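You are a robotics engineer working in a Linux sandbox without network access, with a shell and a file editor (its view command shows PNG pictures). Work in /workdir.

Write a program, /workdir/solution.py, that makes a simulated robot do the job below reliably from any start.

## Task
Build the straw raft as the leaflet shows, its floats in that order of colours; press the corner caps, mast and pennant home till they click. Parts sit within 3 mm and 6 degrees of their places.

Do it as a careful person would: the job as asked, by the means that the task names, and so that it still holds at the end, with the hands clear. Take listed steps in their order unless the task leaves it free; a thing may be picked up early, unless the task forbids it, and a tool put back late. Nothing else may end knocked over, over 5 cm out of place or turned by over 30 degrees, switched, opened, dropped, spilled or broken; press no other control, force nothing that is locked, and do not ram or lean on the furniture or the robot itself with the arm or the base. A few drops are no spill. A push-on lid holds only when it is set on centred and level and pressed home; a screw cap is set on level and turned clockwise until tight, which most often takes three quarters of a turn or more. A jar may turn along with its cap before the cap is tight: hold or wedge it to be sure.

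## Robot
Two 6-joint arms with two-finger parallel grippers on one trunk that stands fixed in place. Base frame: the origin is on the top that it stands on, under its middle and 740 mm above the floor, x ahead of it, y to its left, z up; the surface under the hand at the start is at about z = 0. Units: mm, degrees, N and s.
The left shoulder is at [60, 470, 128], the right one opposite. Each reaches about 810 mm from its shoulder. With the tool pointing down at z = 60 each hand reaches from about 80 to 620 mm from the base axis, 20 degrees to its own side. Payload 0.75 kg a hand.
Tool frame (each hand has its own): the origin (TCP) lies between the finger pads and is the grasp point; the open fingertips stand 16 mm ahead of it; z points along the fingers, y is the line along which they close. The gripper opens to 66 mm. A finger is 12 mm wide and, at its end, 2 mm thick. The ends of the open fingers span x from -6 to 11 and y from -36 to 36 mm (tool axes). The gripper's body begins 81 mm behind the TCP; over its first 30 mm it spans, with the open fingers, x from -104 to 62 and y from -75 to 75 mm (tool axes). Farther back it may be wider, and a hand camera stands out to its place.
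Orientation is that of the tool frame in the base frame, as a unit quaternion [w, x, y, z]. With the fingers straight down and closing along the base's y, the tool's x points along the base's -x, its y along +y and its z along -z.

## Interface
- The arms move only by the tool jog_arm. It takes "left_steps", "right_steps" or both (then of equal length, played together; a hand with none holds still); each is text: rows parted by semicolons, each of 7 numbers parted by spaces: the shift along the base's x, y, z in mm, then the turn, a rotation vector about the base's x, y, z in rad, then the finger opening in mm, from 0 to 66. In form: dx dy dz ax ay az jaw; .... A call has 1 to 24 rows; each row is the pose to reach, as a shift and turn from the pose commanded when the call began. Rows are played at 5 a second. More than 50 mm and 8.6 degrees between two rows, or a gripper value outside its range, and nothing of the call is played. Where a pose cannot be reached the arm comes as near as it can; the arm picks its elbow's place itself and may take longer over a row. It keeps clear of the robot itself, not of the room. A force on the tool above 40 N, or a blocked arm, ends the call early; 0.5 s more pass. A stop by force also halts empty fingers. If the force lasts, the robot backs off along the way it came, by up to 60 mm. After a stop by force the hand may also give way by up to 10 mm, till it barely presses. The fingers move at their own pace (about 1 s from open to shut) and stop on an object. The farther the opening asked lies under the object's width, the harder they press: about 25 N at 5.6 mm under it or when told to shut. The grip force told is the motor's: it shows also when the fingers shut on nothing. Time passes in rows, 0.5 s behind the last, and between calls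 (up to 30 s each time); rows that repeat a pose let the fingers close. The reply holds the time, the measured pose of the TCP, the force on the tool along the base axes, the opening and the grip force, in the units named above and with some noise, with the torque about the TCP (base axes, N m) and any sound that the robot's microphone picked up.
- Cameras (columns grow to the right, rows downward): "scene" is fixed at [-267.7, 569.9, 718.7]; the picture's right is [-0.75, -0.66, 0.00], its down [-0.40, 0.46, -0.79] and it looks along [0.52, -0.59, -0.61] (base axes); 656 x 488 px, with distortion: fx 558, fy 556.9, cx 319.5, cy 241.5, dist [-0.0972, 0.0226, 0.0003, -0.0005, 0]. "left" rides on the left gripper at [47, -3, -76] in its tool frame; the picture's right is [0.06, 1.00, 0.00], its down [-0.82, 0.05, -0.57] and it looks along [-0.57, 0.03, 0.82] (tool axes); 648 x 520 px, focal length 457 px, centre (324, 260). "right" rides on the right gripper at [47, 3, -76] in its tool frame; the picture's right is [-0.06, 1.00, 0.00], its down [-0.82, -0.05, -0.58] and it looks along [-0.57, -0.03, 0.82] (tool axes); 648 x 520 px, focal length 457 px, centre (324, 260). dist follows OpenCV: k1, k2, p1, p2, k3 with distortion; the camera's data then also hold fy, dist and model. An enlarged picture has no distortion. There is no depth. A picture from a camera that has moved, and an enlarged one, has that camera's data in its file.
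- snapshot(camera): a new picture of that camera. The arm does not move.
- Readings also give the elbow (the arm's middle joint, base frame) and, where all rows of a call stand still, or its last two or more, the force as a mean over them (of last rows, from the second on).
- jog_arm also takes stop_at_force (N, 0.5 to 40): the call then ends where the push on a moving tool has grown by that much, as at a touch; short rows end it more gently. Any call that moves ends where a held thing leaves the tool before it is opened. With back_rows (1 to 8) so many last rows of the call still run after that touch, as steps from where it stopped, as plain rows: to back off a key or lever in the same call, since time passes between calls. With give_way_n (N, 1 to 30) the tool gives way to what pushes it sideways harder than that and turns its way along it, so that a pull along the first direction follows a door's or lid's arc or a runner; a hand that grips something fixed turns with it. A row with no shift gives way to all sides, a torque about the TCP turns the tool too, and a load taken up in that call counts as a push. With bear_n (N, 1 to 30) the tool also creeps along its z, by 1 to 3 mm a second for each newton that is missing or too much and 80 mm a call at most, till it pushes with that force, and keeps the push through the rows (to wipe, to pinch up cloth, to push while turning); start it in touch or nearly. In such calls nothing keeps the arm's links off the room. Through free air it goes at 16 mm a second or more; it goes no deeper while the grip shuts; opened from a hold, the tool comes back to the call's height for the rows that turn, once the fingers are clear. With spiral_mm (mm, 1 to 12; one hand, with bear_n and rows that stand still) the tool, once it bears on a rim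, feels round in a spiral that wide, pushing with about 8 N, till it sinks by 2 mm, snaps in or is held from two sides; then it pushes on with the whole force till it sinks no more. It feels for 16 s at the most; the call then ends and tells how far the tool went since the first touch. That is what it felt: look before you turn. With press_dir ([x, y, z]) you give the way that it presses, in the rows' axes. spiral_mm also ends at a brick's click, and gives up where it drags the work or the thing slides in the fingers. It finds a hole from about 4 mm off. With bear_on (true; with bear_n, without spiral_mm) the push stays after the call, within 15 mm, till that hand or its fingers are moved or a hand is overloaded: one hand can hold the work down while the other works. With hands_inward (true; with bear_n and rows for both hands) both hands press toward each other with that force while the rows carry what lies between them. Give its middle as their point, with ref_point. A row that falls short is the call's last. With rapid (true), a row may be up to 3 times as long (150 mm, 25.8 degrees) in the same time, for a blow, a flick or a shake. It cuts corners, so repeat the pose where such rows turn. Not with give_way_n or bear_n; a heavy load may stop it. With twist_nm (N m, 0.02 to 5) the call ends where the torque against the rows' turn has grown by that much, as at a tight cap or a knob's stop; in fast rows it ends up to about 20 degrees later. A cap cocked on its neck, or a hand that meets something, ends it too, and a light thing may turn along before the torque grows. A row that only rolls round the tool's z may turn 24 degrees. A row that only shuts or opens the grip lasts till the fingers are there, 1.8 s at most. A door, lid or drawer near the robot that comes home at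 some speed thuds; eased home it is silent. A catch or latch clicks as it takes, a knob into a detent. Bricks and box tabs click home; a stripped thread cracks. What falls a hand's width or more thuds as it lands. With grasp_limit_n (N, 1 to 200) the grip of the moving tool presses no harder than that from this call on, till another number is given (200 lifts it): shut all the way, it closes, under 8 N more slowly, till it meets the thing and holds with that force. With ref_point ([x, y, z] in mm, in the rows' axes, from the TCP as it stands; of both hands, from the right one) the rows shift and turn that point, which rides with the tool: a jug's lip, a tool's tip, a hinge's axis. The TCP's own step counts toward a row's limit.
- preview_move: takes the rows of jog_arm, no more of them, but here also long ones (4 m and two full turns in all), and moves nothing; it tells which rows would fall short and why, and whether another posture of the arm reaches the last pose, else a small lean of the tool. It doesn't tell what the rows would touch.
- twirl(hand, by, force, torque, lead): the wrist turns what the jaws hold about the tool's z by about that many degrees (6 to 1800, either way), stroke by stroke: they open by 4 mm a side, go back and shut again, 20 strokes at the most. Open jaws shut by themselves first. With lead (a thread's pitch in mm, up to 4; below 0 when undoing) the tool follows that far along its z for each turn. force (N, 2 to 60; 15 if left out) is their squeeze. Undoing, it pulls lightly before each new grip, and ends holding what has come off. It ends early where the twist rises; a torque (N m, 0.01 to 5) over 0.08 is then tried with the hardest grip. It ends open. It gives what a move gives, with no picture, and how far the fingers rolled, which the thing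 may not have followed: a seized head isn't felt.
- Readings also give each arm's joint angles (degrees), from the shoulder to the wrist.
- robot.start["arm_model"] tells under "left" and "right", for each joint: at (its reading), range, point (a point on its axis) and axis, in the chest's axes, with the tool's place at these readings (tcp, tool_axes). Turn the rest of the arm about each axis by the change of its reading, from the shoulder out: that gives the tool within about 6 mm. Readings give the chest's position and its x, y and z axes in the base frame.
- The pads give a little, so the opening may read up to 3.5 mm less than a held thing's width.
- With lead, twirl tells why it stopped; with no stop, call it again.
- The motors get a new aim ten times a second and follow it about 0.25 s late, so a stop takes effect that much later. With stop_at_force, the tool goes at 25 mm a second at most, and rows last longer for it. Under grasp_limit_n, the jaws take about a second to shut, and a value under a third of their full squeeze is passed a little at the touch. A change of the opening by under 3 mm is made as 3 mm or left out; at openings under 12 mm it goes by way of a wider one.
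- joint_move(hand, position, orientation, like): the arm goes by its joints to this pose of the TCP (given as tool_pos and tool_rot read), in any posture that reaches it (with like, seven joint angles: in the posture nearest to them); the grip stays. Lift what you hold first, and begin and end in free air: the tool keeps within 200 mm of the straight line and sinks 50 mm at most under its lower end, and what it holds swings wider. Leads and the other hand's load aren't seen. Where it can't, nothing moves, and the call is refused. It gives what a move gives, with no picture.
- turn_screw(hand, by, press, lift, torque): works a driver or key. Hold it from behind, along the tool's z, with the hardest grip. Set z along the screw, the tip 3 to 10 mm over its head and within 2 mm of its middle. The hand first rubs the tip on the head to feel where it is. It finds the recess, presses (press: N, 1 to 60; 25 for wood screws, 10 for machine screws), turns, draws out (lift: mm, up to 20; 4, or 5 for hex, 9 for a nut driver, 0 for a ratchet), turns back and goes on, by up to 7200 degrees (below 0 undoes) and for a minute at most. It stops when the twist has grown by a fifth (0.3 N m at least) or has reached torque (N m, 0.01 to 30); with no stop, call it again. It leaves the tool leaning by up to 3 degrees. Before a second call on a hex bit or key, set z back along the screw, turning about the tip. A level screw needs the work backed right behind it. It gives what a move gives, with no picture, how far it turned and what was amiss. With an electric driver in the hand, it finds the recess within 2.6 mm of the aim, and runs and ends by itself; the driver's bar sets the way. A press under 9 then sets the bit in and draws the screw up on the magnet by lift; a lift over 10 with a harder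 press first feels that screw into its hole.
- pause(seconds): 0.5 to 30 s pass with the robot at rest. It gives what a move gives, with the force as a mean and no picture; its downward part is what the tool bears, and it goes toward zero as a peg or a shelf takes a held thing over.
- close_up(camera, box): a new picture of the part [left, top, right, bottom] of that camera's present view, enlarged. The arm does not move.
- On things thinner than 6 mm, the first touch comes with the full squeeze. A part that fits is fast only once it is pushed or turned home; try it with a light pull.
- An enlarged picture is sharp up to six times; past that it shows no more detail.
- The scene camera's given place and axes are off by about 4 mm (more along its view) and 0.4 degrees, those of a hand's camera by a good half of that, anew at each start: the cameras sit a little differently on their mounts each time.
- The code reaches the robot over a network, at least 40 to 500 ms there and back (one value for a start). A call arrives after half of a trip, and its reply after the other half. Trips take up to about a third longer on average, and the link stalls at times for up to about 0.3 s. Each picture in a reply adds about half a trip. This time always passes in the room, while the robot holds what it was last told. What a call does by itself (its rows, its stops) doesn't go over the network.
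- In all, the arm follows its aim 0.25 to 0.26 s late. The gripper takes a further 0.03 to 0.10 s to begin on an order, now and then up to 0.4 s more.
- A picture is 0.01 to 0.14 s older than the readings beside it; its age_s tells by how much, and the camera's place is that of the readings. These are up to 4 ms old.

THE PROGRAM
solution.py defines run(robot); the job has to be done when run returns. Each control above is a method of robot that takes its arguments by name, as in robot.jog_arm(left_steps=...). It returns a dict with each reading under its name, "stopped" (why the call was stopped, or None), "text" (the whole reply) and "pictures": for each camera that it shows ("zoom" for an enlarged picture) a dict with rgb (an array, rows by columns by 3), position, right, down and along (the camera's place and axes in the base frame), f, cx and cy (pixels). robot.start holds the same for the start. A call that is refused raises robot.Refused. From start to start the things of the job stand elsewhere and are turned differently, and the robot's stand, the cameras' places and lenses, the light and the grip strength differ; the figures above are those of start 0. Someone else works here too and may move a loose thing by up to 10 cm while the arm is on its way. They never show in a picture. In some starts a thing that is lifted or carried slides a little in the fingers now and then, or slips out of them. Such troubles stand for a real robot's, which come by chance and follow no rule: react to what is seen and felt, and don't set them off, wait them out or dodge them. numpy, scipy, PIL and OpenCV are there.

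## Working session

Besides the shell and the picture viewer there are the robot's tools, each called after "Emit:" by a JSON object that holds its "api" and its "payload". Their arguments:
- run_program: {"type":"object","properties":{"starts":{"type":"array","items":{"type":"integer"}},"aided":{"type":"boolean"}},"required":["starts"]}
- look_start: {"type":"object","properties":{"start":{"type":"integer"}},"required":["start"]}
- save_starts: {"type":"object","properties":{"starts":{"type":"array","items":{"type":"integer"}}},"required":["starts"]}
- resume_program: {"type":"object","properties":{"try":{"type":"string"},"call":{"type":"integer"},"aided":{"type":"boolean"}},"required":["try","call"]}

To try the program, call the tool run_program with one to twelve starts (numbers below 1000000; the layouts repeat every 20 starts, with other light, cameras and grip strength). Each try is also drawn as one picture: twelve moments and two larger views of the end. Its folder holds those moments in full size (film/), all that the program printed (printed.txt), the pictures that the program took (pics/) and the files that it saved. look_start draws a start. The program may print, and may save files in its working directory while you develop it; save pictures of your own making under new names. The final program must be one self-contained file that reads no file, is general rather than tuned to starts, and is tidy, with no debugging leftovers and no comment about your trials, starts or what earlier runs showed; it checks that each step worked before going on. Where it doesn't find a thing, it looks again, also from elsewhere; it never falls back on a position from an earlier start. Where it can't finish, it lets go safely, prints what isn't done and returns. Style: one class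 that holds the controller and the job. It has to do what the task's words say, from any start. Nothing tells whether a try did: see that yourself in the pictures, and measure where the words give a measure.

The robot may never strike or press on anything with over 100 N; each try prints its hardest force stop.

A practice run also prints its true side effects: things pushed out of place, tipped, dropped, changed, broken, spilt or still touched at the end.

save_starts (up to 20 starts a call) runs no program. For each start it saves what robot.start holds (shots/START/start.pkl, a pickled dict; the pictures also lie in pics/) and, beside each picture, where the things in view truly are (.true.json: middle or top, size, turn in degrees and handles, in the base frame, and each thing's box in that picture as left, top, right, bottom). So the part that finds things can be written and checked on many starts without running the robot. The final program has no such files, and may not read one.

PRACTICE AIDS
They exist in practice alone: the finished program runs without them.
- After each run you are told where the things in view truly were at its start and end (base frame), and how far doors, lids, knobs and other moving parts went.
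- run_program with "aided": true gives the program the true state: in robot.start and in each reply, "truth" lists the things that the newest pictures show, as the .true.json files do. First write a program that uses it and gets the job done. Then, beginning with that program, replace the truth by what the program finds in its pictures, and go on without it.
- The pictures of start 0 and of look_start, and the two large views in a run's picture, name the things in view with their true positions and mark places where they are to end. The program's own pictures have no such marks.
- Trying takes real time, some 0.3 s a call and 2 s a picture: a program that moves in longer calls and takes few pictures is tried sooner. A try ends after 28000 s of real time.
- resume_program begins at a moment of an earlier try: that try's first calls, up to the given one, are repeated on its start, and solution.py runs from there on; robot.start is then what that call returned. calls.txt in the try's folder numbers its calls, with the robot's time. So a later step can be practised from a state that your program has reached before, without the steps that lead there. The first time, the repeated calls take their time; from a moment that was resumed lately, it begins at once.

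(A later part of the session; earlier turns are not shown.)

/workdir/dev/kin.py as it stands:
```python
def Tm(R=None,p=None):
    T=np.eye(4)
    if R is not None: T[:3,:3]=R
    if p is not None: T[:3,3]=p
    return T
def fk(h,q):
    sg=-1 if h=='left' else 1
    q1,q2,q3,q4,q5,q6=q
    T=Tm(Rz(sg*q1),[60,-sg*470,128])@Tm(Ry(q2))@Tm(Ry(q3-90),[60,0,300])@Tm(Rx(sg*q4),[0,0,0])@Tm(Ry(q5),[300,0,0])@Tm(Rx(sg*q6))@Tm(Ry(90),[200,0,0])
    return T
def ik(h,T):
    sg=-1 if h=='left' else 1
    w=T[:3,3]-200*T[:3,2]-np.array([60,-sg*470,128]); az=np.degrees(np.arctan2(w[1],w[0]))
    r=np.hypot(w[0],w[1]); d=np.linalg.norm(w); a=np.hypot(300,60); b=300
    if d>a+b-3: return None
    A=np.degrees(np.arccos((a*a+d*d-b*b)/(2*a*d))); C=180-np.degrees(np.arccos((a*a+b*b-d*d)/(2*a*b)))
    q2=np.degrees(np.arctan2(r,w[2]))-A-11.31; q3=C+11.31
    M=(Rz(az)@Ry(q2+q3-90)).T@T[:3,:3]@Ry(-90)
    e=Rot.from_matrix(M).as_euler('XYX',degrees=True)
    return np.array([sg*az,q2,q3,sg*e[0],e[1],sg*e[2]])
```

View /workdir/dev/o.png

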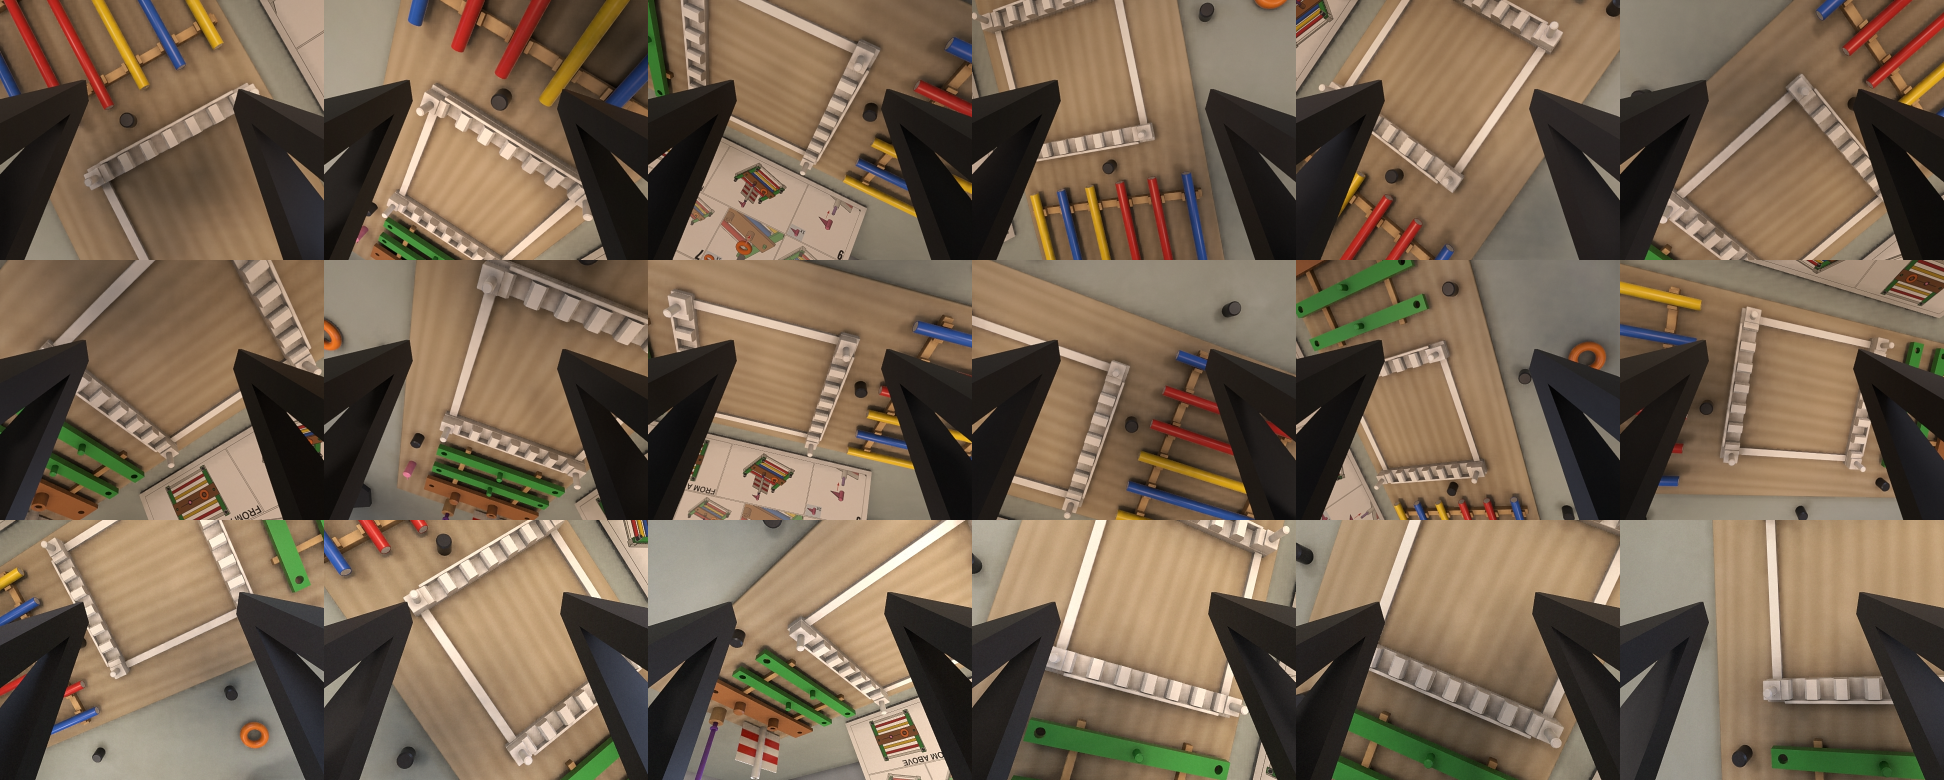

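```bash
cd /workdir
mkdir -p src; cat > src/a_geom.py <<'E'
# ---------------------------------------------------------------- rigid motions

def pose(turn=None, shift=None):
    """A 4 x 4 pose from a rotation matrix and a position."""
    out = np.eye(4)
    if turn is not None:
        out[:3, :3] = turn
    if shift is not None:
        out[:3, 3] = shift
    return out


def at(x, y, z):
    return pose(shift=(x, y, z))


def about(axis, degrees):
    """The pose that turns about the x (0), y (1) or z (2) axis."""
    c, s = np.cos(np.radians(degrees)), np.sin(np.radians(degrees))
    i, j = (axis + 1) % 3, (axis + 2) % 3
    out = np.eye(4)
    out[i, i], out[i, j], out[j, i], out[j, j] = c, -s, s, c
    return out


def inv(T):
    return pose(T[:3, :3].T, -T[:3, :3].T @ T[:3, 3])


def carry(T, points):
    return np.asarray(points, float) @ T[:3, :3].T + T[:3, 3]


def step(v):
    """The pose of a shift (mm) and a rotation vector (rad)."""
    return pose(cv2.Rodrigues(np.asarray(v[3:], float))[0], v[:3])


def unstep(T):
    return np.r_[T[:3, 3], Rotation.from_matrix(T[:3, :3]).as_rotvec()]


def unit(v):
    v = np.asarray(v, float)
    return v / (np.linalg.norm(v, axis=-1, keepdims=True) + 1e-12)


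def angle(a, b):
    return np.degrees(np.arccos(np.clip(unit(a) @ unit(b), -1, 1)))


def heading(v):
    return np.degrees(np.arctan2(v[1], v[0]))


def wrap(degrees, period=360):
    return (degrees + period / 2) % period - period / 2


# ---------------------------------------------------------------- shapes
# A shape has convex solids (to hide and to collide), points on its sharp edges
# (place, tangent, normals of the two faces) and rings of its round surfaces
# (centre, axis, radius, slope), which give the outline for each view.

def shape(solids=(), edges=None, rings=None):
    return Record(solids=list(solids),
                  edges=np.zeros((0, 4, 3)) if edges is None else edges,
                  rings=np.zeros((0, 8)) if rings is None else rings)


def solid(corners):
    corners = np.asarray(corners, float)
    hull = ConvexHull(corners)
    planes = hull.equations[np.unique(hull.equations.round(4), axis=0, return_index=True)[1]]
    centre = (corners.min(0) + corners.max(0)) / 2
    return Record(corners=corners, planes=planes, hull=hull, centre=centre,
                  radius=np.linalg.norm(corners - centre, axis=1).max())


def block(corners, spacing=3.0):
    """A convex body with flat faces."""
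    body = solid(corners)
    hull, found = body.hull, {}
    for face, others in enumerate(hull.neighbors):
        for k, other in enumerate(others):
            a, b = hull.equations[face, :3], hull.equations[other, :3]
            if a @ b < 0.95:
                found[tuple(sorted(np.delete(hull.simplices[face], k)))] = a, b
    edges = []
    for (i, j), (a, b) in sorted(found.items()):
        start, run = body.corners[i], body.corners[j] - body.corners[i]
        count = int(np.linalg.norm(run) / spacing + 0.37)
        edges += [(start + run * (n + 0.5) / count, unit(run), a, b) for n in range(count)]
    return shape([body], np.array(edges).reshape(-1, 4, 3))


def box(x, y, z, spacing=3.0):
    return block(list(product(x, y, z)), spacing)


def spokes(count):
    turn = (np.arange(count) + 0.5) * 2 * np.pi / count
    return np.c_[np.cos(turn), np.sin(turn), np.zeros(count)]


def rim(radius, z, first, second, spacing=1.5):
    """A circular edge; the normals of its faces are given as (outward, upward)."""
    out = spokes(int(np.clip(2 * np.pi * radius / spacing + 0.37, 12, 48)))
    faces = [unit(out * n[0] + UP * n[1]) for n in (first, second)]
    return shape(edges=np.stack([out * radius + UP * z, np.cross(UP, out), *faces], axis=1))


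def turned(profile, spacing=1.5):
    """A convex body turned about z, from (radius, z) pairs that run upward."""
    profile = np.array(profile, float)
    runs = np.diff(profile, axis=0)
    normals = [(0, -1), *unit(np.c_[runs[:, 1], -runs[:, 0]]), (0, 1)]
    rims = [rim(*profile[i], normals[i], normals[i + 1], min(spacing, 1.5)) for i in range(len(profile))]
    rings = []
    for start, run in zip(profile, runs):
        count = int(run[1] / spacing + 0.37)
        for n in range(count):
            radius, z = start + run * (n + 0.5) / count
            rings.append((0, 0, z, 0, 0, 1, radius, -run[0] / run[1]))
    body = solid(np.vstack([spokes(12) * radius + UP * z for radius, z in profile]))
    return shape([body], np.vstack([r.edges for r in rims]), np.array(rings).reshape(-1, 8))


def bore(radius, z, facing=1):
    """The mouth of a round hole in a level face."""
    return rim(radius, z, (0, facing), (-1, 0), 1.2)


def torus(major, minor):
    out = spokes(48)
    rings = np.c_[out * major, np.cross(UP, out), np.full(48, minor), np.zeros(48)]
    section = spokes(8)[:, [0, 2, 1]] * minor * 0.97 + (major, 0, 0)
    solids = [solid(np.vstack([carry(about(2, a + b), section) for b in (0, 30)])) for a in range(0, 360, 30)]
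    return shape(solids, rings=rings)


def moved(T, part):
    edges = part.edges @ T[:3, :3].T
    edges[:, 0] += T[:3, 3]
    rings = np.c_[carry(T, part.rings[:, :3]), part.rings[:, 3:6] @ T[:3, :3].T, part.rings[:, 6:]]
    return shape([solid(carry(T, s.corners)) for s in part.solids], edges, rings)


def depth_in(solids, points):
    """How deep each point lies in the solids; below 0, about how far outside."""
    depth = np.full(len(points), -np.inf)
    for s in solids:
        depth = np.maximum(depth, -(points @ s.planes[:, :3].T + s.planes[:, 3]).max(1))
    return depth


def joined(*parts):
    """One shape from several, without the edges that another part covers or continues."""
    edges = []
    for part in parts:
        others = [s for other in parts if other is not part for s in other.solids]
        place, _, a, b = part.edges.transpose(1, 0, 2)
        probes = (a - 0.5 * b, b - 0.5 * a, a + b)
        free = np.all([depth_in(others, place + 0.2 * p) < 0 for p in probes], axis=0)
        is_bore = depth_in(others, place + 0.2 * a) < 0 if not part.solids else False
        edges.append(part.edges[free | is_bore])
    return shape([s for part in parts for s in part.solids], np.vstack(edges),
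                 np.vstack([part.rings for part in parts]))


def blocked(solids, eye, points, far=1.0):
    """Which sight lines from the eye meet a solid before far times the way to their point."""
    rays = points - eye
    lengths = np.linalg.norm(rays, axis=1)
    hit = np.zeros(len(points), bool)
    for s in solids:
        middle = s.centre - eye
        along = rays @ middle / lengths
        near = np.flatnonzero((middle @ middle - along ** 2 < s.radius ** 2) & ~hit)
        if len(near):
            rate = rays[near] @ s.planes[:, :3].T
            cross = -(s.planes[:, :3] @ eye + s.planes[:, 3]) / np.where(rate == 0, 1e-12, rate)
            enter = np.where(rate < 0, cross, 0).max(1)
            leave = np.where(rate >= 0, cross, far).min(1)
            hit[near] = enter < leave
    return hit


def contours(part, eye):
    """Points of the shape's edges as seen from the eye: place, tangent, the way out of the body,
    the way off its surface, whether both faces are seen, and each point's number."""
    place, tangent, a, b = part.edges.transpose(1, 0, 2)
    sight = unit(eye - place)
    face_a, face_b = (a * sight).sum(1), (b * sight).sum(1)
    seen = np.maximum(face_a, face_b) > 0.08
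    crease = np.minimum(face_a, face_b) > 0.08
    off = unit(a + b + 0.2 * sight)
    centre, axis, radius, slope = part.rings[:, :3], part.rings[:, 3:6], part.rings[:, 6], part.rings[:, 7]
    height = ((eye - centre) * axis).sum(1)
    level = eye - centre - height[:, None] * axis
    cos = (radius - slope * height) / (np.linalg.norm(level, axis=1) + 1e-9)
    sin = np.sqrt(np.clip(1 - cos ** 2, 0, 1))
    groups = [(place, tangent, a + b, off, crease, seen)]
    for side in (1, -1):
        out = unit(level) * cos[:, None] + np.cross(axis, unit(level)) * (side * sin)[:, None]
        normal = unit(out + axis * slope[:, None])
        point = centre + out * radius[:, None]
        groups.append((point, unit(np.cross(normal, eye - point)), normal, normal,
                       np.zeros(len(cos), bool), np.abs(cos) < 0.9))
    *columns, keep = (np.concatenate(column) for column in zip(*groups))
    return [column[keep] for column in columns] + [np.flatnonzero(keep)]
E
cat > src/0_head.py <<'E'
from itertools import product
from types import SimpleNamespace as Record

import cv2
import numpy as np
from scipy.optimize import least_squares
from scipy.spatial import ConvexHull
from scipy.spatial.transform import Rotation

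UP = np.array([0.0, 0.0, 1.0])
E
python3 - <<'E'
import cv2,numpy as np,pickle
D=pickle.load(open('runs/005_start7/calib.pkl','rb'))
a=cv2.imread('runs/003_start0/pics/007_zoom.png')[::-1,::-1]; b=cv2.imread('runs/004_start0/pics/031_zoom.png')[::-1,::-1]
cv2.imwrite('dev/o.png',np.hstack([b,D[31]['pic']['rgb'][:,:,::-1]]))
E
```

```text
(no output)
```

View /workdir/dev/o.png

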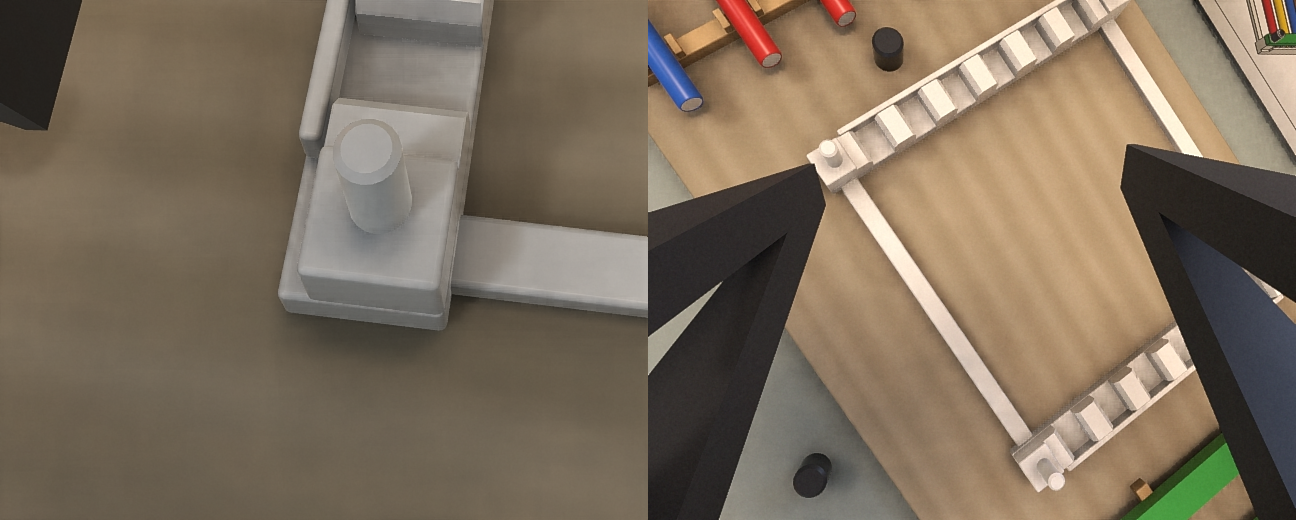

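```bash
cd /workdir; cat > dev/col.py <<'E'
import pickle,numpy as np,cv2
tiles=[]
for s in range(0,20):
    d=pickle.load(open(f'shots/{s}/start.pkl','rb'))
    for c in ('right',) if s%2==0 else ('left',):
        im=cv2.GaussianBlur(d['pictures'][c]['rgb'].astype(np.float32),(0,0),1.0)
        L=np.log(im+6); a=L[...,0]-L[...,1]; b=L[...,2]-L[...,1]
        u=np.clip((a+1.3)*100,0,299).astype(int).ravel(); v=np.clip((1.2-b)*100,0,299).astype(int).ravel()
        n=np.zeros((300,300)); S=np.zeros((300,300,3)); np.add.at(n,(v,u),1); np.add.at(S,(v,u),im.reshape(-1,3))
        t=S/np.maximum(n,1)[...,None]; w=np.clip(np.log1p(n)/3.5,0,1)[...,None]*(n>4)[...,None]
        t=(t*w+255*(1-w)).astype(np.uint8)[:,:,::-1].copy()
        for k in (-1,-.5,0,.5,1):
            cv2.line(t,(int((k+1.3)*100),0),(int((k+1.3)*100),299),(200,200,200) if k else (0,0,0),1); cv2.line(t,(0,int((1.2-k)*100)),(299,int((1.2-k)*100)),(200,200,200) if k else (0,0,0),1)
        cv2.putText(t,f'{s}{c[0]}',(5,20),0,0.6,(0,0,0),2); tiles.append(t)
cv2.imwrite('dev/o.png',np.vstack([np.hstack(tiles[i:i+5]) for i in (0,5,10,15)]))
E
python3 dev/col.py
```

```text
(no output)
```

View /workdir/dev/o.png

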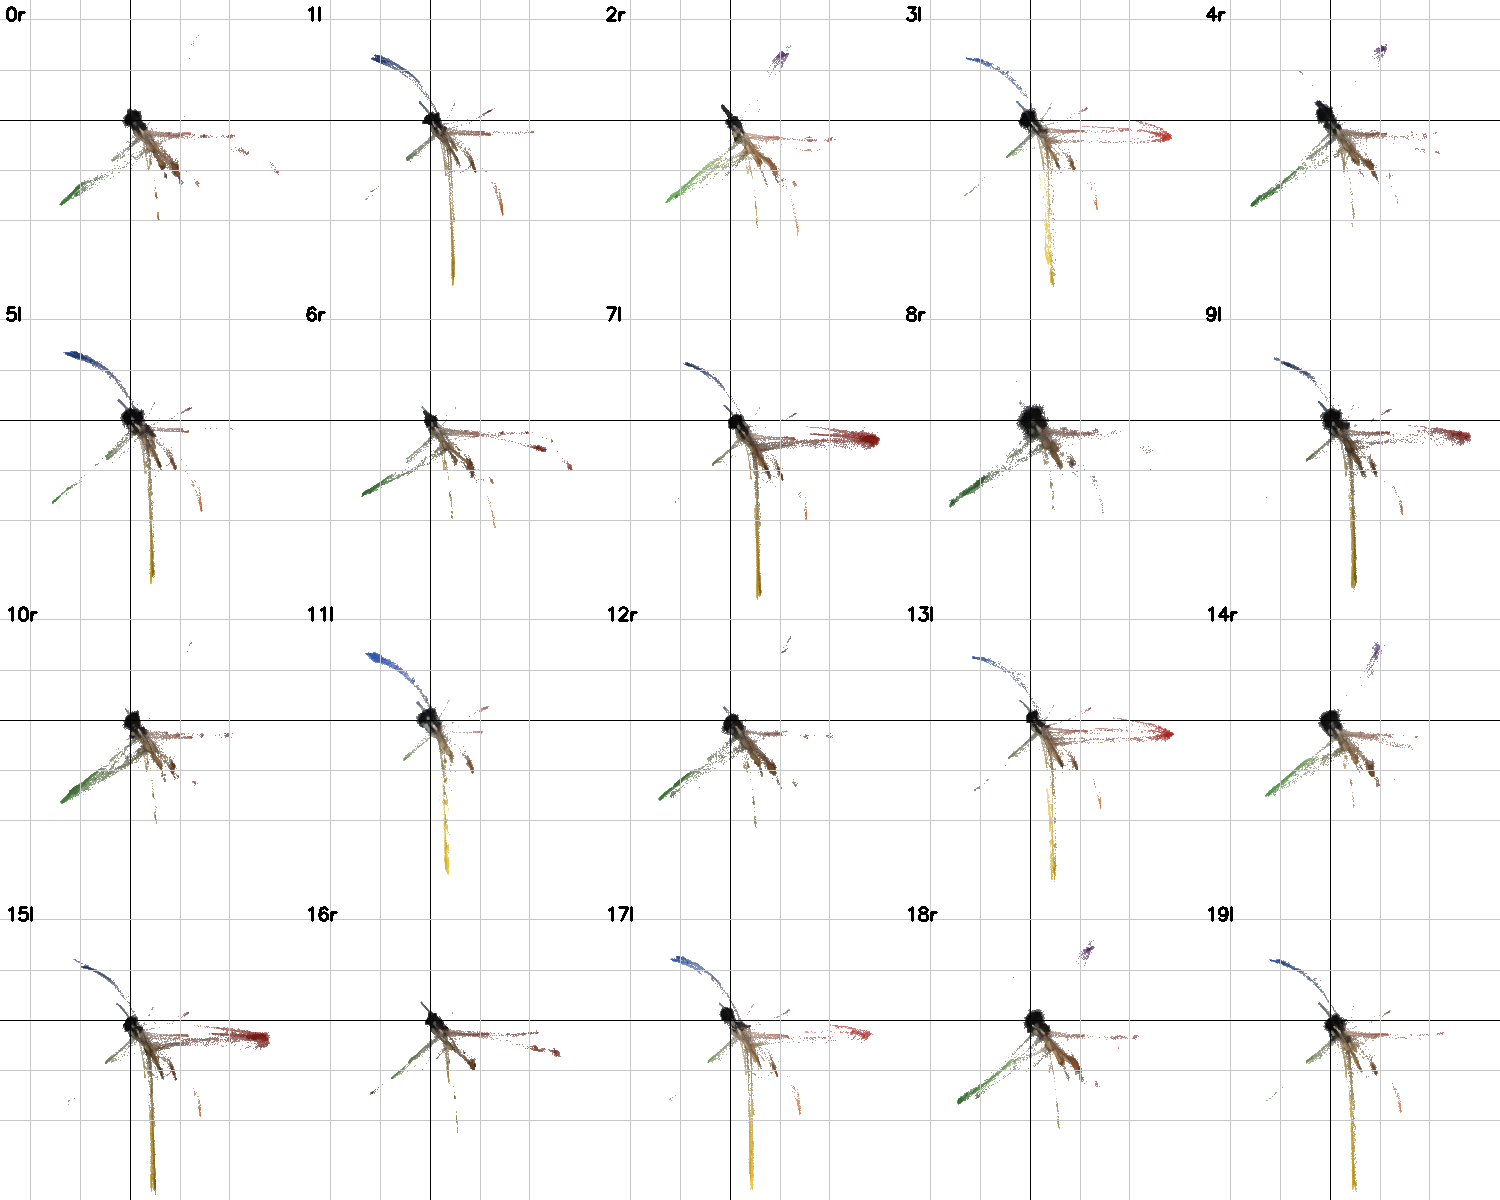

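```bash
cd /workdir; cat > src/b_vision.py <<'E'
# ---------------------------------------------------------------- pictures
# A colour is a stretch in the plane of log(red / green) and log(blue / green).

COLOURS = {
    "white": ((0.02, -0.01), (0.11, -0.12)), "wood": ((0.17, -0.25), (0.27, -0.42)),
    "brown": ((0.40, -0.44), (0.52, -0.58)), "orange": ((0.58, -0.75), (0.90, -1.30)),
    "yellow": ((0.15, -0.85), (0.22, -1.80)), "red": ((0.90, -0.15), (1.60, -0.20)),
    "green": ((-0.30, -0.42), (-0.75, -0.90)), "blue": ((-0.25, 0.40), (-0.70, 0.68)),
    "purple": ((0.35, 0.45), (0.55, 0.80)), "pink": ((0.38, 0.08), (0.70, 0.16)),
}


def tint(rgb):
    light = np.log(rgb + 6)
    return light[..., 0] - light[..., 1], light[..., 2] - light[..., 1]


def likeness(view, rgb, colour):
    """How surely each pixel has that colour, from 0 to 1."""
    dark = np.clip((view.dark - rgb.max(-1)) / (0.4 * view.dark) + 0.5, 0, 1)
    a, b = tint(rgb)
    a, b = a - view.cast[0], b - view.cast[1]
    if colour == "black":
        return dark * np.clip((0.42 - np.hypot(a, b)) / 0.15, 0, 1)
    apart = {}
    for name, ((a0, b0), (a1, b1)) in COLOURS.items():
        t = np.clip(((a - a0) * (a1 - a0) + (b - b0) * (b1 - b0)) / ((a1 - a0) ** 2 + (b1 - b0) ** 2), 0, 1)
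        apart[name] = np.hypot(a - a0 - t * (a1 - a0), b - b0 - t * (b1 - b0))
    own = apart.pop(colour)
    sure = np.clip(0.5 + (np.min(list(apart.values()), axis=0) - own) / 0.12, 0, 1)
    return sure * (1 - dark) if colour == "white" else sure


def project(view, points):
    """Pixels of points given in the camera's frame."""
    return points[..., :2] / np.maximum(points[..., 2:], 1e-3) * view.f + view.centre


def sight_lines(view, pixels):
    pixels = np.atleast_2d(np.asarray(pixels, float))
    return np.c_[(pixels - view.centre) / view.f, np.ones(len(pixels))]


def in_picture(view, points, margin=4):
    u, v = project(view, points).T
    height, width = view.rgb.shape[:2]
    return (points[:, 2] > 15) & (u > margin) & (u < width - margin) & (v > margin) & (v < height - margin)


def edge_samples(view, parts, T, hiders):
    """The edge points that the view should show of the parts (shape, colour), whose frame is T in the camera's.
    The hiders are other things (shape, pose in the camera's frame) that may stand before them."""
    eye = inv(T)[:3, 3]
    solids = [s for part, _ in parts for s in part.solids]
    columns = []
    for number, (part, _) in enumerate(parts):
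        place, tangent, out, off, crease, index = contours(part, eye)
        seen = carry(T, place)
        keep = in_picture(view, seen)
        keep[keep] = ~blocked(solids, eye, (place + 0.4 * off)[keep])
        place, tangent, out, crease, index, seen = (c[keep] for c in (place, tangent, out, crease, index, seen))
        across = unit(np.cross(tangent, place - eye))
        across *= np.where((across * out).sum(1) < 0, -1, 1)[:, None]
        beside = across * (2.5 * seen[:, 2:] / view.f)
        keep = np.linalg.norm(np.cross(tangent, unit(place - eye)), axis=1) > 0.25
        for other, S in hiders:
            back = inv(S) @ T
            for side in (-1.5, 1.5):
                keep[keep] = ~blocked(other.solids, inv(S)[:3, 3], carry(back, (place + side * beside)[keep]), 0.99)
        inner = crease | blocked(part.solids, eye, place + beside, 9.0)
        normal = unit((across @ T[:3, :3].T)[:, :2])
        columns.append([c[keep] for c in (place, project(view, seen), normal, inner, index,
                                          np.full(len(place), number))])
    place, pixel, normal, inner, index, owner = (np.concatenate(column) for column in zip(*columns))
    return Record(place=place, pixel=pixel, normal=normal, inner=inner, index=index, owner=owner)


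def edge_scores(view, samples, colours, reach):
    """Along each sample's normal: the contrast, and how well each spot passes for that edge."""
    offsets = np.arange(-reach - 4, reach + 5)
    tangent = samples.normal[:, ::-1] * (1, -1)
    profile = 0
    for side in (-1.2, 0, 1.2):
        spots = ((samples.pixel + side * tangent)[:, None] + offsets[:, None] * samples.normal[:, None])
        profile = profile + cv2.remap(view.rgb, spots.astype(np.float32), None, cv2.INTER_LINEAR,
                                      borderMode=cv2.BORDER_REPLICATE) / 3
    contrast = np.linalg.norm(profile[:, 4:-2] - profile[:, 2:-4], axis=2)
    level = np.linalg.norm(profile[:, 3:-3], axis=2)
    like = np.zeros(profile.shape[:2])
    for number, colour in enumerate(colours):
        mine = samples.owner == number
        like[mine] = likeness(view, profile[mine], colour)
    inside = np.maximum(like[:, :-6], like[:, 1:-5])
    outside = np.minimum(like[:, 6:], like[:, 5:-1])
    suits = np.where(samples.inner[:, None], 0.6 * inside * (0.4 + 0.6 * outside), inside * (1 - 0.85 * outside))
    strength = contrast / (4 + 0.07 * level)
    return contrast, suits * strength ** 2 / (1 + strength ** 2)


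def edge_peaks(contrast, score, reach):
    """The best three edges along each normal: offsets in pixels, and scores."""
    before, here, after = contrast[:, :-2], contrast[:, 1:-1], contrast[:, 2:]
    peak = (here > before) & (here >= after)
    offset = np.arange(-reach, reach + 1) + 0.5 * (after - before) / np.maximum(2 * here - before - after, 1e-6)
    score = score[:, 1:-1] * peak
    best = np.argsort(-score, axis=1)[:, :3]
    score = np.take_along_axis(score, best, 1)
    return np.where(score > 0, np.take_along_axis(offset, best, 1), 0), score


def edge_rates(view, samples, T):
    """How far each sample has gone along its normal at pose T, and its rates for a step of T."""
    seen = carry(T, samples.place)
    gone = ((project(view, seen) - samples.pixel) * samples.normal).sum(1)
    pull = np.c_[samples.normal, -(samples.normal * seen[:, :2]).sum(1) / seen[:, 2]] * (view.f / seen[:, 2:])
    pull = pull @ T[:3, :3]
    return gone, np.c_[pull, np.cross(samples.place, pull)]


def fit_edges(view, parts, T, doubt, hiders=(), start=None):
    """Fit the pose T (in the camera's frame; doubt is its covariance) to the edges in the picture.
    Gives the pose, what the picture tells about it (an information matrix) and how well the edges match."""
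    expected, T = T, T if start is None else start
    firmness, colours = np.linalg.inv(doubt), [colour for _, colour in parts]
    root, dice = np.linalg.cholesky(doubt), np.random.default_rng(0)
    result, reach = Record(pose=T, info=np.zeros((6, 6)), match=0.0, count=0, samples=None), None
    for turn in range(6):
        samples = edge_samples(view, parts, T, hiders)
        if len(samples.place) < 8:
            return Record(pose=expected, info=np.zeros((6, 6)), match=0.0, count=0, samples=None)
        rates = edge_rates(view, samples, T)[1]
        if reach is None:
            reach = int(np.clip(2.5 * np.percentile(np.linalg.norm(rates @ root, axis=1), 80), 4, 60))
        contrast, score = edge_scores(view, samples, colours, reach)
        if reach > 6:
            T = T @ step(best_step(score, rates, unstep(inv(expected) @ T), root, reach, dice))
            reach = max(reach // 2, 5) if reach > 14 else 5
            continue
        offset, score = edge_peaks(contrast, score, reach)
        for width in (2.5, 1.8, 1.2, 0.9, 0.9):
            gone, rates = edge_rates(view, samples, T)
            miss = offset - gone[:, None]
            share = score / (1 + (miss / width) ** 2) ** 2
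            best = share.argmax(1)[:, None]
            miss, share = np.take_along_axis(miss, best, 1)[:, 0], np.take_along_axis(share, best, 1)[:, 0]
            weight = share / (0.6 ** 2 * max(1.0, share.sum() / 40))
            info = (rates.T * weight) @ rates
            T = T @ step(np.linalg.solve(info + firmness,
                                         rates.T @ (weight * miss) - firmness @ unstep(inv(expected) @ T)))
        met = (np.abs(miss) < 1.5) & (share > 0.12)
        samples.found, samples.share = gone + miss, share
        outline = ~samples.inner if (~samples.inner).sum() >= 8 else np.ones(len(met), bool)
        result = Record(pose=T, info=info, match=met[outline].mean(), count=int(met.sum()), samples=samples)
        if np.percentile(np.abs(gone), 90) < 1.0:
            break
    return result


def best_step(score, rates, strayed, root, reach, dice):
    """A random search for the step that lays the most samples on edges."""
    some = slice(None, None, len(rates) // 400 + 1)
    score, rates = score[some].astype(np.float32), rates[some]
    rows, centre, spread = np.arange(len(rates)), np.zeros(6), np.eye(6)
    spread *= min(1.2, reach / 2 / np.percentile(np.linalg.norm(rates @ root, axis=1), 80))
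    origin = np.linalg.solve(root, strayed)
    for blur in (reach / 7, reach / 10, reach / 14, reach / 20, reach / 30):
        soft = cv2.GaussianBlur(cv2.dilate(score, np.ones((1, 2 * int(blur) + 1))), (0, 1), max(blur, 0.7))
        soft[:, [0, -1]] = 0
        tries = centre + np.vstack([np.zeros(6), dice.normal(size=(700, 6))]) @ spread.T
        columns = np.clip(np.rint(tries @ (rates @ root).T).astype(int) + reach + 1, 0, score.shape[1] - 1)
        worth = soft[rows, columns].mean(1) - 0.004 * ((tries + origin) ** 2).sum(1)
        elite = tries[np.argsort(-worth)[:25]]
        centre = elite[0]
        spread = np.linalg.cholesky((elite - centre).T @ (elite - centre) / 25 + 0.02 * spread @ spread.T)
    return root @ centre


def doubt_of(shift, degrees):
    """A pose's covariance from its likely errors along and about its own axes."""
    return np.diag(np.r_[np.broadcast_to(shift, 3), np.radians(np.broadcast_to(degrees, 3))] ** 2)


def adjoint(T):
    """Turns a small step of the frame T into the same step of T's parent frame."""
    turn, out = T[:3, :3], np.zeros((6, 6))
    out[:3, :3] = out[3:, 3:] = turn
    out[:3, 3:] = np.cross(T[:3, 3], turn.T).T
    return out


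def doubt_at(doubt, T):
    """The covariance that a frame's doubt brings to the frame T fixed in it."""
    shift = adjoint(inv(T))
    return shift @ doubt @ shift.T
E
cat > dev/lib.py <<'E'
import glob,pickle,json,sys,time
for f in ('0_head','a_geom','b_vision'): exec(compile(open(f'/workdir/src/{f}.py').read(),f'src/{f}.py','exec'))
np.set_printoptions(precision=2,suppress=True,linewidth=200)
def mkview(p,rgb=None):
    rgb=p['rgb'] if rgb is None else rgb
    R=np.array([p['right'],p['down'],p['along']],float).T; u,_,vt=np.linalg.svd(R)
    return Record(rgb=cv2.GaussianBlur(rgb.astype(np.float32),(0,0),0.6),raw=rgb,f=p['f'],centre=np.array([p['cx']-0.5,p['cy']-0.5]),told=pose(u@vt,p['position']),dark=70.,cast=(0,0))
def loadview(path):
    return mkview(json.load(open(path[:-4]+'.json')),cv2.imread(path)[:,:,::-1].copy())
def draw(view,sam,im=None,sc=1,col=None):
    if im is None: im=cv2.resize(view.raw[:,:,::-1],None,fx=sc,fy=sc,interpolation=cv2.INTER_CUBIC)
    if sam is None: return im
    sh=getattr(sam,'share',np.ones(len(sam.pixel)))
    for p,i,s in zip(sam.pixel,sam.inner,sh):
        c=col or ((0,0,255) if s<0.12 else (255,255,0) if i else (0,255,0))
        cv2.circle(im,(int((p[0]+.5)*sc*16-8),int((p[1]+.5)*sc*16-8)),10,c,-1,cv2.LINE_AA,4)
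    return im
def grid(ims,cols,out='dev/o.png',sc=1):
    ims=[cv2.resize(i,None,fx=sc,fy=sc,interpolation=cv2.INTER_AREA) if sc!=1 else i for i in ims]
    while len(ims)%cols: ims.append(ims[0]*0)
    cv2.imwrite(out,np.vstack([np.hstack(ims[i:i+cols]) for i in range(0,len(ims),cols)]))
E
cat > dev/shapes0.py <<'E'
P0=dict(rail_y0=81,rail_y1=104,rail_x=97,rail_z=6,blk_x0=79,blk_x1=96,blk_y0=82,blk_y1=100,blk_z=20,pin_x=88,pin_y=91,pin_r=4,pin_z=40,pin_c=1.0,
 pitch=26,tooth_w=6.5,tooth_top=4,tooth_zs=12,tooth_z=16,tooth_y0=82,tooth_y1=100,wall_x=78,wall_y0=101.5,wall_z=16,cr_x0=83,cr_x1=93,cr_z=4,
 b_x0=-155,b_x1=115,b_y=360,b_z=-9,fl_x=-128,fl_p=43,fl_y=250,fl_z=14,fl_r=6,fl_l=100,
 bar_w=9,bar_l=98,bar_t=8,bar_hx=88,bar_hr=5,peg_r=3.5,peg_z=20,peg_c=1,bar_x=5,bar_y=-155,bar_z=8)
def frame(p):
    p=Record(**p); parts=[]
    for s in(1,-1):
        parts+=[box((-p.rail_x,p.rail_x),(s*p.rail_y0,s*p.rail_y1),(0,p.rail_z)),box((-p.wall_x,p.wall_x),(s*p.wall_y0,s*p.rail_y1),(1,p.wall_z)),
                box((s*p.cr_x0,s*p.cr_x1),(-85,85),(0,p.cr_z))]
        for k in range(-3,4):
            parts.append(block([(k*p.pitch+e*w,s*y,z) for e in(1,-1) for y in(p.tooth_y0,p.tooth_y1) for w,z in((p.tooth_w,1),(p.tooth_w,p.tooth_zs),(p.tooth_top,p.tooth_z))]))
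        for e in(1,-1):
            parts+=[box((e*p.blk_x0,e*p.blk_x1),(s*p.blk_y0,s*p.blk_y1),(1,p.blk_z)),moved(at(e*p.pin_x,s*p.pin_y,0),turned([(p.pin_r,17),(p.pin_r,p.pin_z-p.pin_c),(p.pin_r-p.pin_c,p.pin_z)]))]
    return joined(*parts)
def board(p):
    p=Record(**p); return box((p.b_x0,p.b_x1),(-p.b_y,p.b_y),(p.b_z,0),8)
def floats(p,ks):
    p=Record(**p); return joined(*[moved(at(p.fl_x+k*p.fl_p,p.fl_y,p.fl_z)@about(0,90),turned([(p.fl_r,-p.fl_l),(p.fl_r,p.fl_l)],6)) for k in ks])
def world(p):
    return [(frame(p),'white'),(board(p),'wood'),(floats(p,(0,4)),'blue'),(floats(p,(1,2)),'red'),(floats(p,(3,5)),'yellow')]
E
cat > dev/t1.py <<'E'
exec(open('dev/lib.py').read()); exec(open('dev/shapes0.py').read())
D=pickle.load(open('runs/005_start7/calib.pkl','rb'))
W=world(P0); ims=[]
for i in (1,9,11,31,33,35):
    v=mkview(D[i]['pic']); T=inv(v.told)@at(380,0,9)
    t=time.time(); r=fit_edges(v,W,T,doubt_at(doubt_of(6,2.5),T)); 
    e=unstep(inv(v.told)@at(380,0,9)@inv(r.pose)); print(i,r.match,r.count,e[:3],np.degrees(e[3:]),time.time()-t)
    ims.append(draw(v,r.samples))
grid(ims,3)
E
python3 dev/t1.py
```

```text
1 0.5584642233856894 737 [-4.95 -2.11 -0.87] [-1.17  1.41 -1.24] 0.24297642707824707
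9 0.6154891304347826 750 [-0.04 -4.84 -2.85] [ 0.1  -0.65 -2.17] 0.15798568725585938
11 0.5298013245033113 780 [ 0.02  0.4  -3.8 ] [ 0.08  2.34 -0.97] 0.19255828857421875
31 0.6450892857142857 634 [-8.75  6.03 -6.73] [ 2.41 -1.73  0.89] 0.1521303653717041
33 0.5753424657534246 504 [-2.67 -2.48 -4.11] [0.28 1.12 2.35] 0.12287211418151855
35 0.83125 321 [-5.12 -0.12 -3.15] [1.56 0.75 1.9 ] 0.13409805297851562
```

View /workdir/dev/o.png

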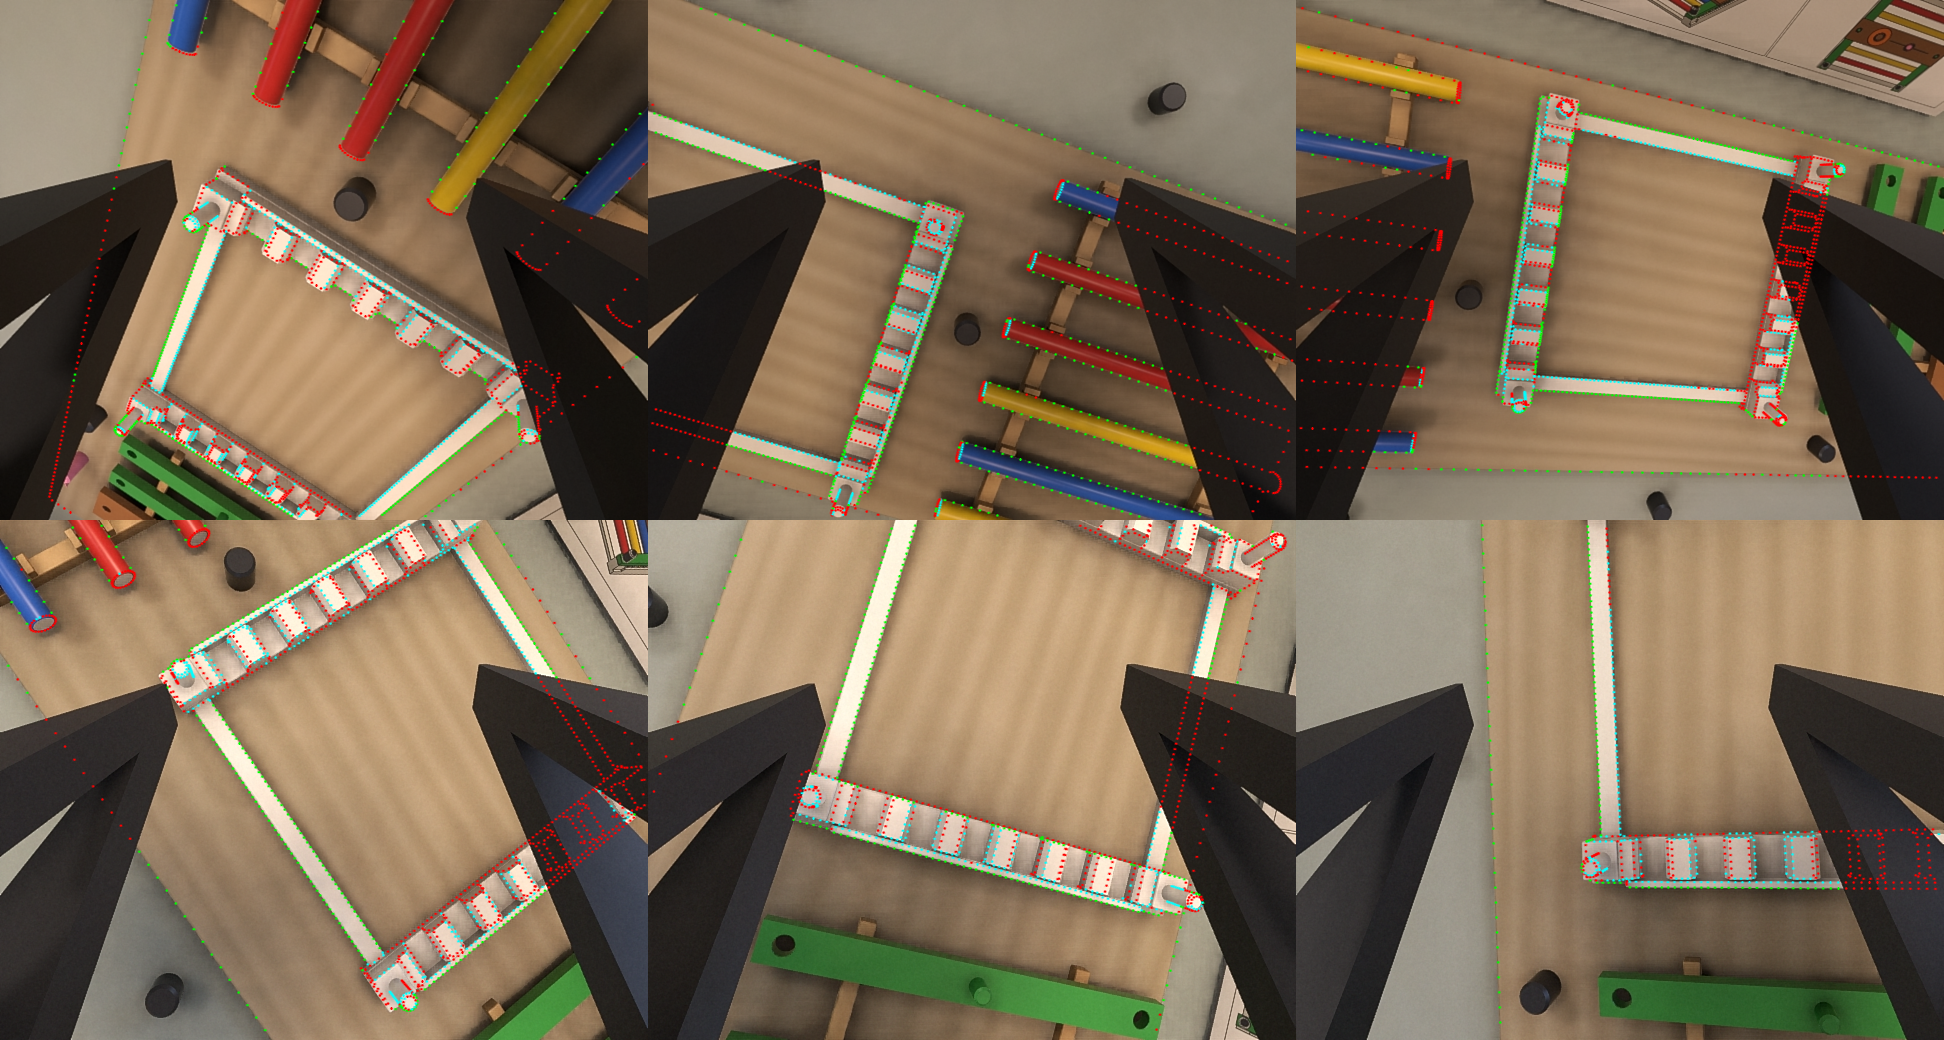

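```bash
cd /workdir; cat >> dev/shapes0.py <<'E'
P0.update(tooth_pw=0,dk_l=103,dk_w=23,dk_t=7,dk_hx=91,dk_hr=4.5,so_x=20,so_r=8.5,so_z=22,so_br=4.5,so_cr=5.5,bo_x=-40,bo_r=8,bo_z=21,bo_c=2,dk_x=5,dk_y=-268,
 st_x0=-45,st_x1=55,st_w=4,st_y0=-290,st_y1=-135,st_z=8,bar2_y=-205,
 ms_x=-40,ms_y=-335,ms_r=12,ms_z=24,m_r=4,m_z=150,m_c0=30,m_c1=33,m_cr=6.5)
def bar(p):
    p=Record(**p)
    return joined(box((-p.bar_l,p.bar_l),(-p.bar_w,p.bar_w),(0,p.bar_t)),turned([(p.peg_r,1),(p.peg_r,p.peg_z-p.peg_c),(p.peg_r-p.peg_c,p.peg_z)]),*[moved(at(s*p.bar_hx,0,0),bore(p.bar_hr,p.bar_t)) for s in(1,-1)])
def deck(p):
    p=Record(**p)
    return joined(box((-p.dk_l,p.dk_l),(-p.dk_w,p.dk_w),(0,p.dk_t)),moved(at(p.bo_x,0,0),turned([(p.bo_r,1),(p.bo_r,p.bo_z-p.bo_c),(p.bo_r-p.bo_c,p.bo_z)])),
      moved(at(p.so_x,0,0),turned([(p.so_r,1),(p.so_r,p.so_z)])),moved(at(p.so_x,0,0),bore(p.so_cr,p.so_z)),*[moved(at(s*p.dk_hx,0,0),bore(p.dk_hr,p.dk_t)) for s in(1,-1)])
def world(p):
    q=Record(**p); b=bar(p)
    return [(frame(p),'white'),(board(p),'wood'),(floats(p,(0,4)),'blue'),(floats(p,(1,2)),'red'),(floats(p,(3,5)),'yellow'),
      (moved(at(q.bar_x,q.bar_y,q.bar_z),b),'green'),(moved(at(q.bar_x,q.bar2_y,q.bar_z),b),'green'),(moved(at(q.dk_x,q.dk_y,q.bar_z),deck(p)),'brown')]
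E
cat > dev/ba.py <<'E'
def nodark(v,sam):
    d=cv2.dilate(cv2.morphologyEx((v.rgb.max(2)<60).astype(np.uint8),cv2.MORPH_OPEN,np.ones((25,25))),np.ones((9,9)))
    return d[sam.pixel[:,1].astype(int),sam.pixel[:,0].astype(int)]==0
def ba(views,Ts,P,free,world,iters=4,sig=1.5,doubt=None,hiders=lambda i:(),dark=True):
    P=dict(P); P0=dict(P)
    for it in range(iters):
        W=world(P); Wk=[world({**P,k:P[k]+1e-4}) for k in free]; n=len(free)+2
        H=np.zeros((n,n)); g=np.zeros(n); ms=[]; res=[]
        for i,v in enumerate(views):
            r=fit_edges(v,W,Ts[i],doubt_at(doubt_of(1.,.3),Ts[i]) if doubt is None else doubt,hiders(i)); Ts[i]=r.pose; s=r.samples; v.res=r
            if s is None: continue
            eye=inv(r.pose)[:3,3]; gone,J=edge_rates(v,s,r.pose); A=np.zeros((len(gone),n))
            for k,w in enumerate(Wk):
                for o,(part,_) in enumerate(w):
                    p0=W[o][0]
                    if part.edges.shape!=p0.edges.shape or part.rings.shape!=p0.rings.shape: continue
                    if np.array_equal(part.edges,p0.edges) and np.array_equal(part.rings,p0.rings): continue
                    m=s.owner==o
                    if not m.any(): continue
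                    c0=contours(p0,eye); c1=contours(part,eye)
                    N=len(p0.edges)+2*len(p0.rings); a=np.full((N,3),np.nan); b=a.copy(); a[c0[-1]]=c0[0]; b[c1[-1]]=c1[0]
                    d=np.nan_to_num((b-a)[s.index[m]])/1e-4; d[np.abs(d).max(1)>20]=0
                    A[m,k]=(J[m,:3]*d).sum(1)
            rel=(s.pixel-v.centre)/v.f; A[:,-2]=(rel*s.normal).sum(1)*v.f*0.01; A[:,-1]=A[:,-2]*(rel**2).sum(1)
            w=s.share*(nodark(v,s) if dark else 1); miss=s.found-gone
            JJ=(J.T*w)@J+np.eye(6)*1e-3+(0 if doubt is None else np.linalg.inv(doubt)); JA=(J.T*w)@A
            K=np.linalg.solve(JJ,JA); H+=(A.T*w)@A-JA.T@K; g+=A.T@(w*miss)-K.T@(J.T@(w*miss)); ms.append(r.match); res.append(np.sqrt((w*miss**2).sum()/w.sum()))
        pr=np.r_[np.full(n-2,1/sig**2),1e9,1e9]
        d=np.linalg.solve(H+np.diag(pr),g)
        pr2=pr.copy(); pr2[-2:]=1; d2=np.linalg.solve(H+np.diag(pr2),g)
        for k,x in zip(free,d): P[k]+=float(np.clip(1.4*x,-1,1))
        print(it,'match',np.round(np.mean(ms),3),'rms',np.round(np.mean(res),3),'f%,k1%',d2[-2:],flush=True)
    sd=np.sqrt(np.diag(np.linalg.inv(H+np.diag(pr))))
    print(' '.join(f'{k}={P[k]:.2f}'+('?' if s>.2 else '') for k,s in zip(free,sd)))
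    return P
E
cat > dev/t2.py <<'E'
exec(open('dev/lib.py').read()); exec(open('dev/shapes0.py').read()); exec(open('dev/ba.py').read())
views=[];Ts=[]; W=world(P0)
for run,F in(('005_start7',at(380,0,9)),('005_start22',at(380,100,9))):
    for d in pickle.load(open(f'runs/{run}/calib.pkl','rb')):
        v=mkview(d['pic']); T=inv(v.told)@F; r=fit_edges(v,W,T,doubt_at(doubt_of(6,2.5),T))
        if r.count>300: views.append(v); Ts.append(r.pose)
print(len(views))
views=views[::2];Ts=Ts[::2]
free=[k for k in P0 if k not in('fl_p','b_y','tooth_pw','bar2_y') and k[:3] not in('st_','ms_','m_r','m_z','m_c')]
P=ba(views,Ts,P0,free,world,7)
json.dump(P,open('dev/P1.json','w'))
grid([draw(views[i],views[i].res.samples,sc=1.5) for i in (1,16,17,22)],2)
E
time python3 dev/t2.py
```

```text
120
0 match 0.504 rms 0.412 f%,k1% [0.08 0.06]
1 match 0.555 rms 0.346 f%,k1% [0.   0.03]
2 match 0.582 rms 0.302 f%,k1% [-0.07 -0.01]
3 match 0.599 rms 0.257 f%,k1% [-0.12 -0.04]
4 match 0.609 rms 0.236 f%,k1% [-0.13 -0.04]
5 match 0.605 rms 0.23 f%,k1% [-0.12 -0.04]
6 match 0.607 rms 0.229 f%,k1% [-0.12 -0.04]
rail_y0=82.12 rail_y1=104.00 rail_x=97.07 rail_z=8.15 blk_x0=79.05 blk_x1=96.84 blk_y0=82.15 blk_y1=99.78 blk_z=20.87 pin_x=87.01 pin_y=91.00 pin_r=3.90 pin_z=40.07 pin_c=0.80 pitch=26.00 tooth_w=6.54 tooth_top=4.60 tooth_zs=15.32 tooth_z=18.61 tooth_y0=82.00 tooth_y1=99.85 wall_x=77.68 wall_y0=101.24 wall_z=16.33 cr_x0=82.17 cr_x1=91.86 cr_z=5.17 b_x0=-154.37 b_x1=114.05 b_z=-11.64? fl_x=-127.51 fl_y=249.60 fl_z=14.56 fl_r=5.83 fl_l=99.63 bar_w=9.04 bar_l=98.00 bar_t=7.94 bar_hx=86.98 bar_hr=4.46 peg_r=3.96 peg_z=20.02 peg_c=1.02 bar_x=4.96 bar_y=-155.00 bar_z=8.62 dk_l=103.00 dk_w=23.04 dk_t=5.93 dk_hx=90.94 dk_hr=4.50 so_x=20.67 so_r=7.63 so_z=21.55 so_br=4.50? so_cr=5.16 bo_x=-41.48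 bo_r=7.85 bo_z=20.60 bo_c=1.44 dk_x=4.96 dk_y=-268.01
real	2m38.430s
user	3m12.169s
sys	0m1.614s
```

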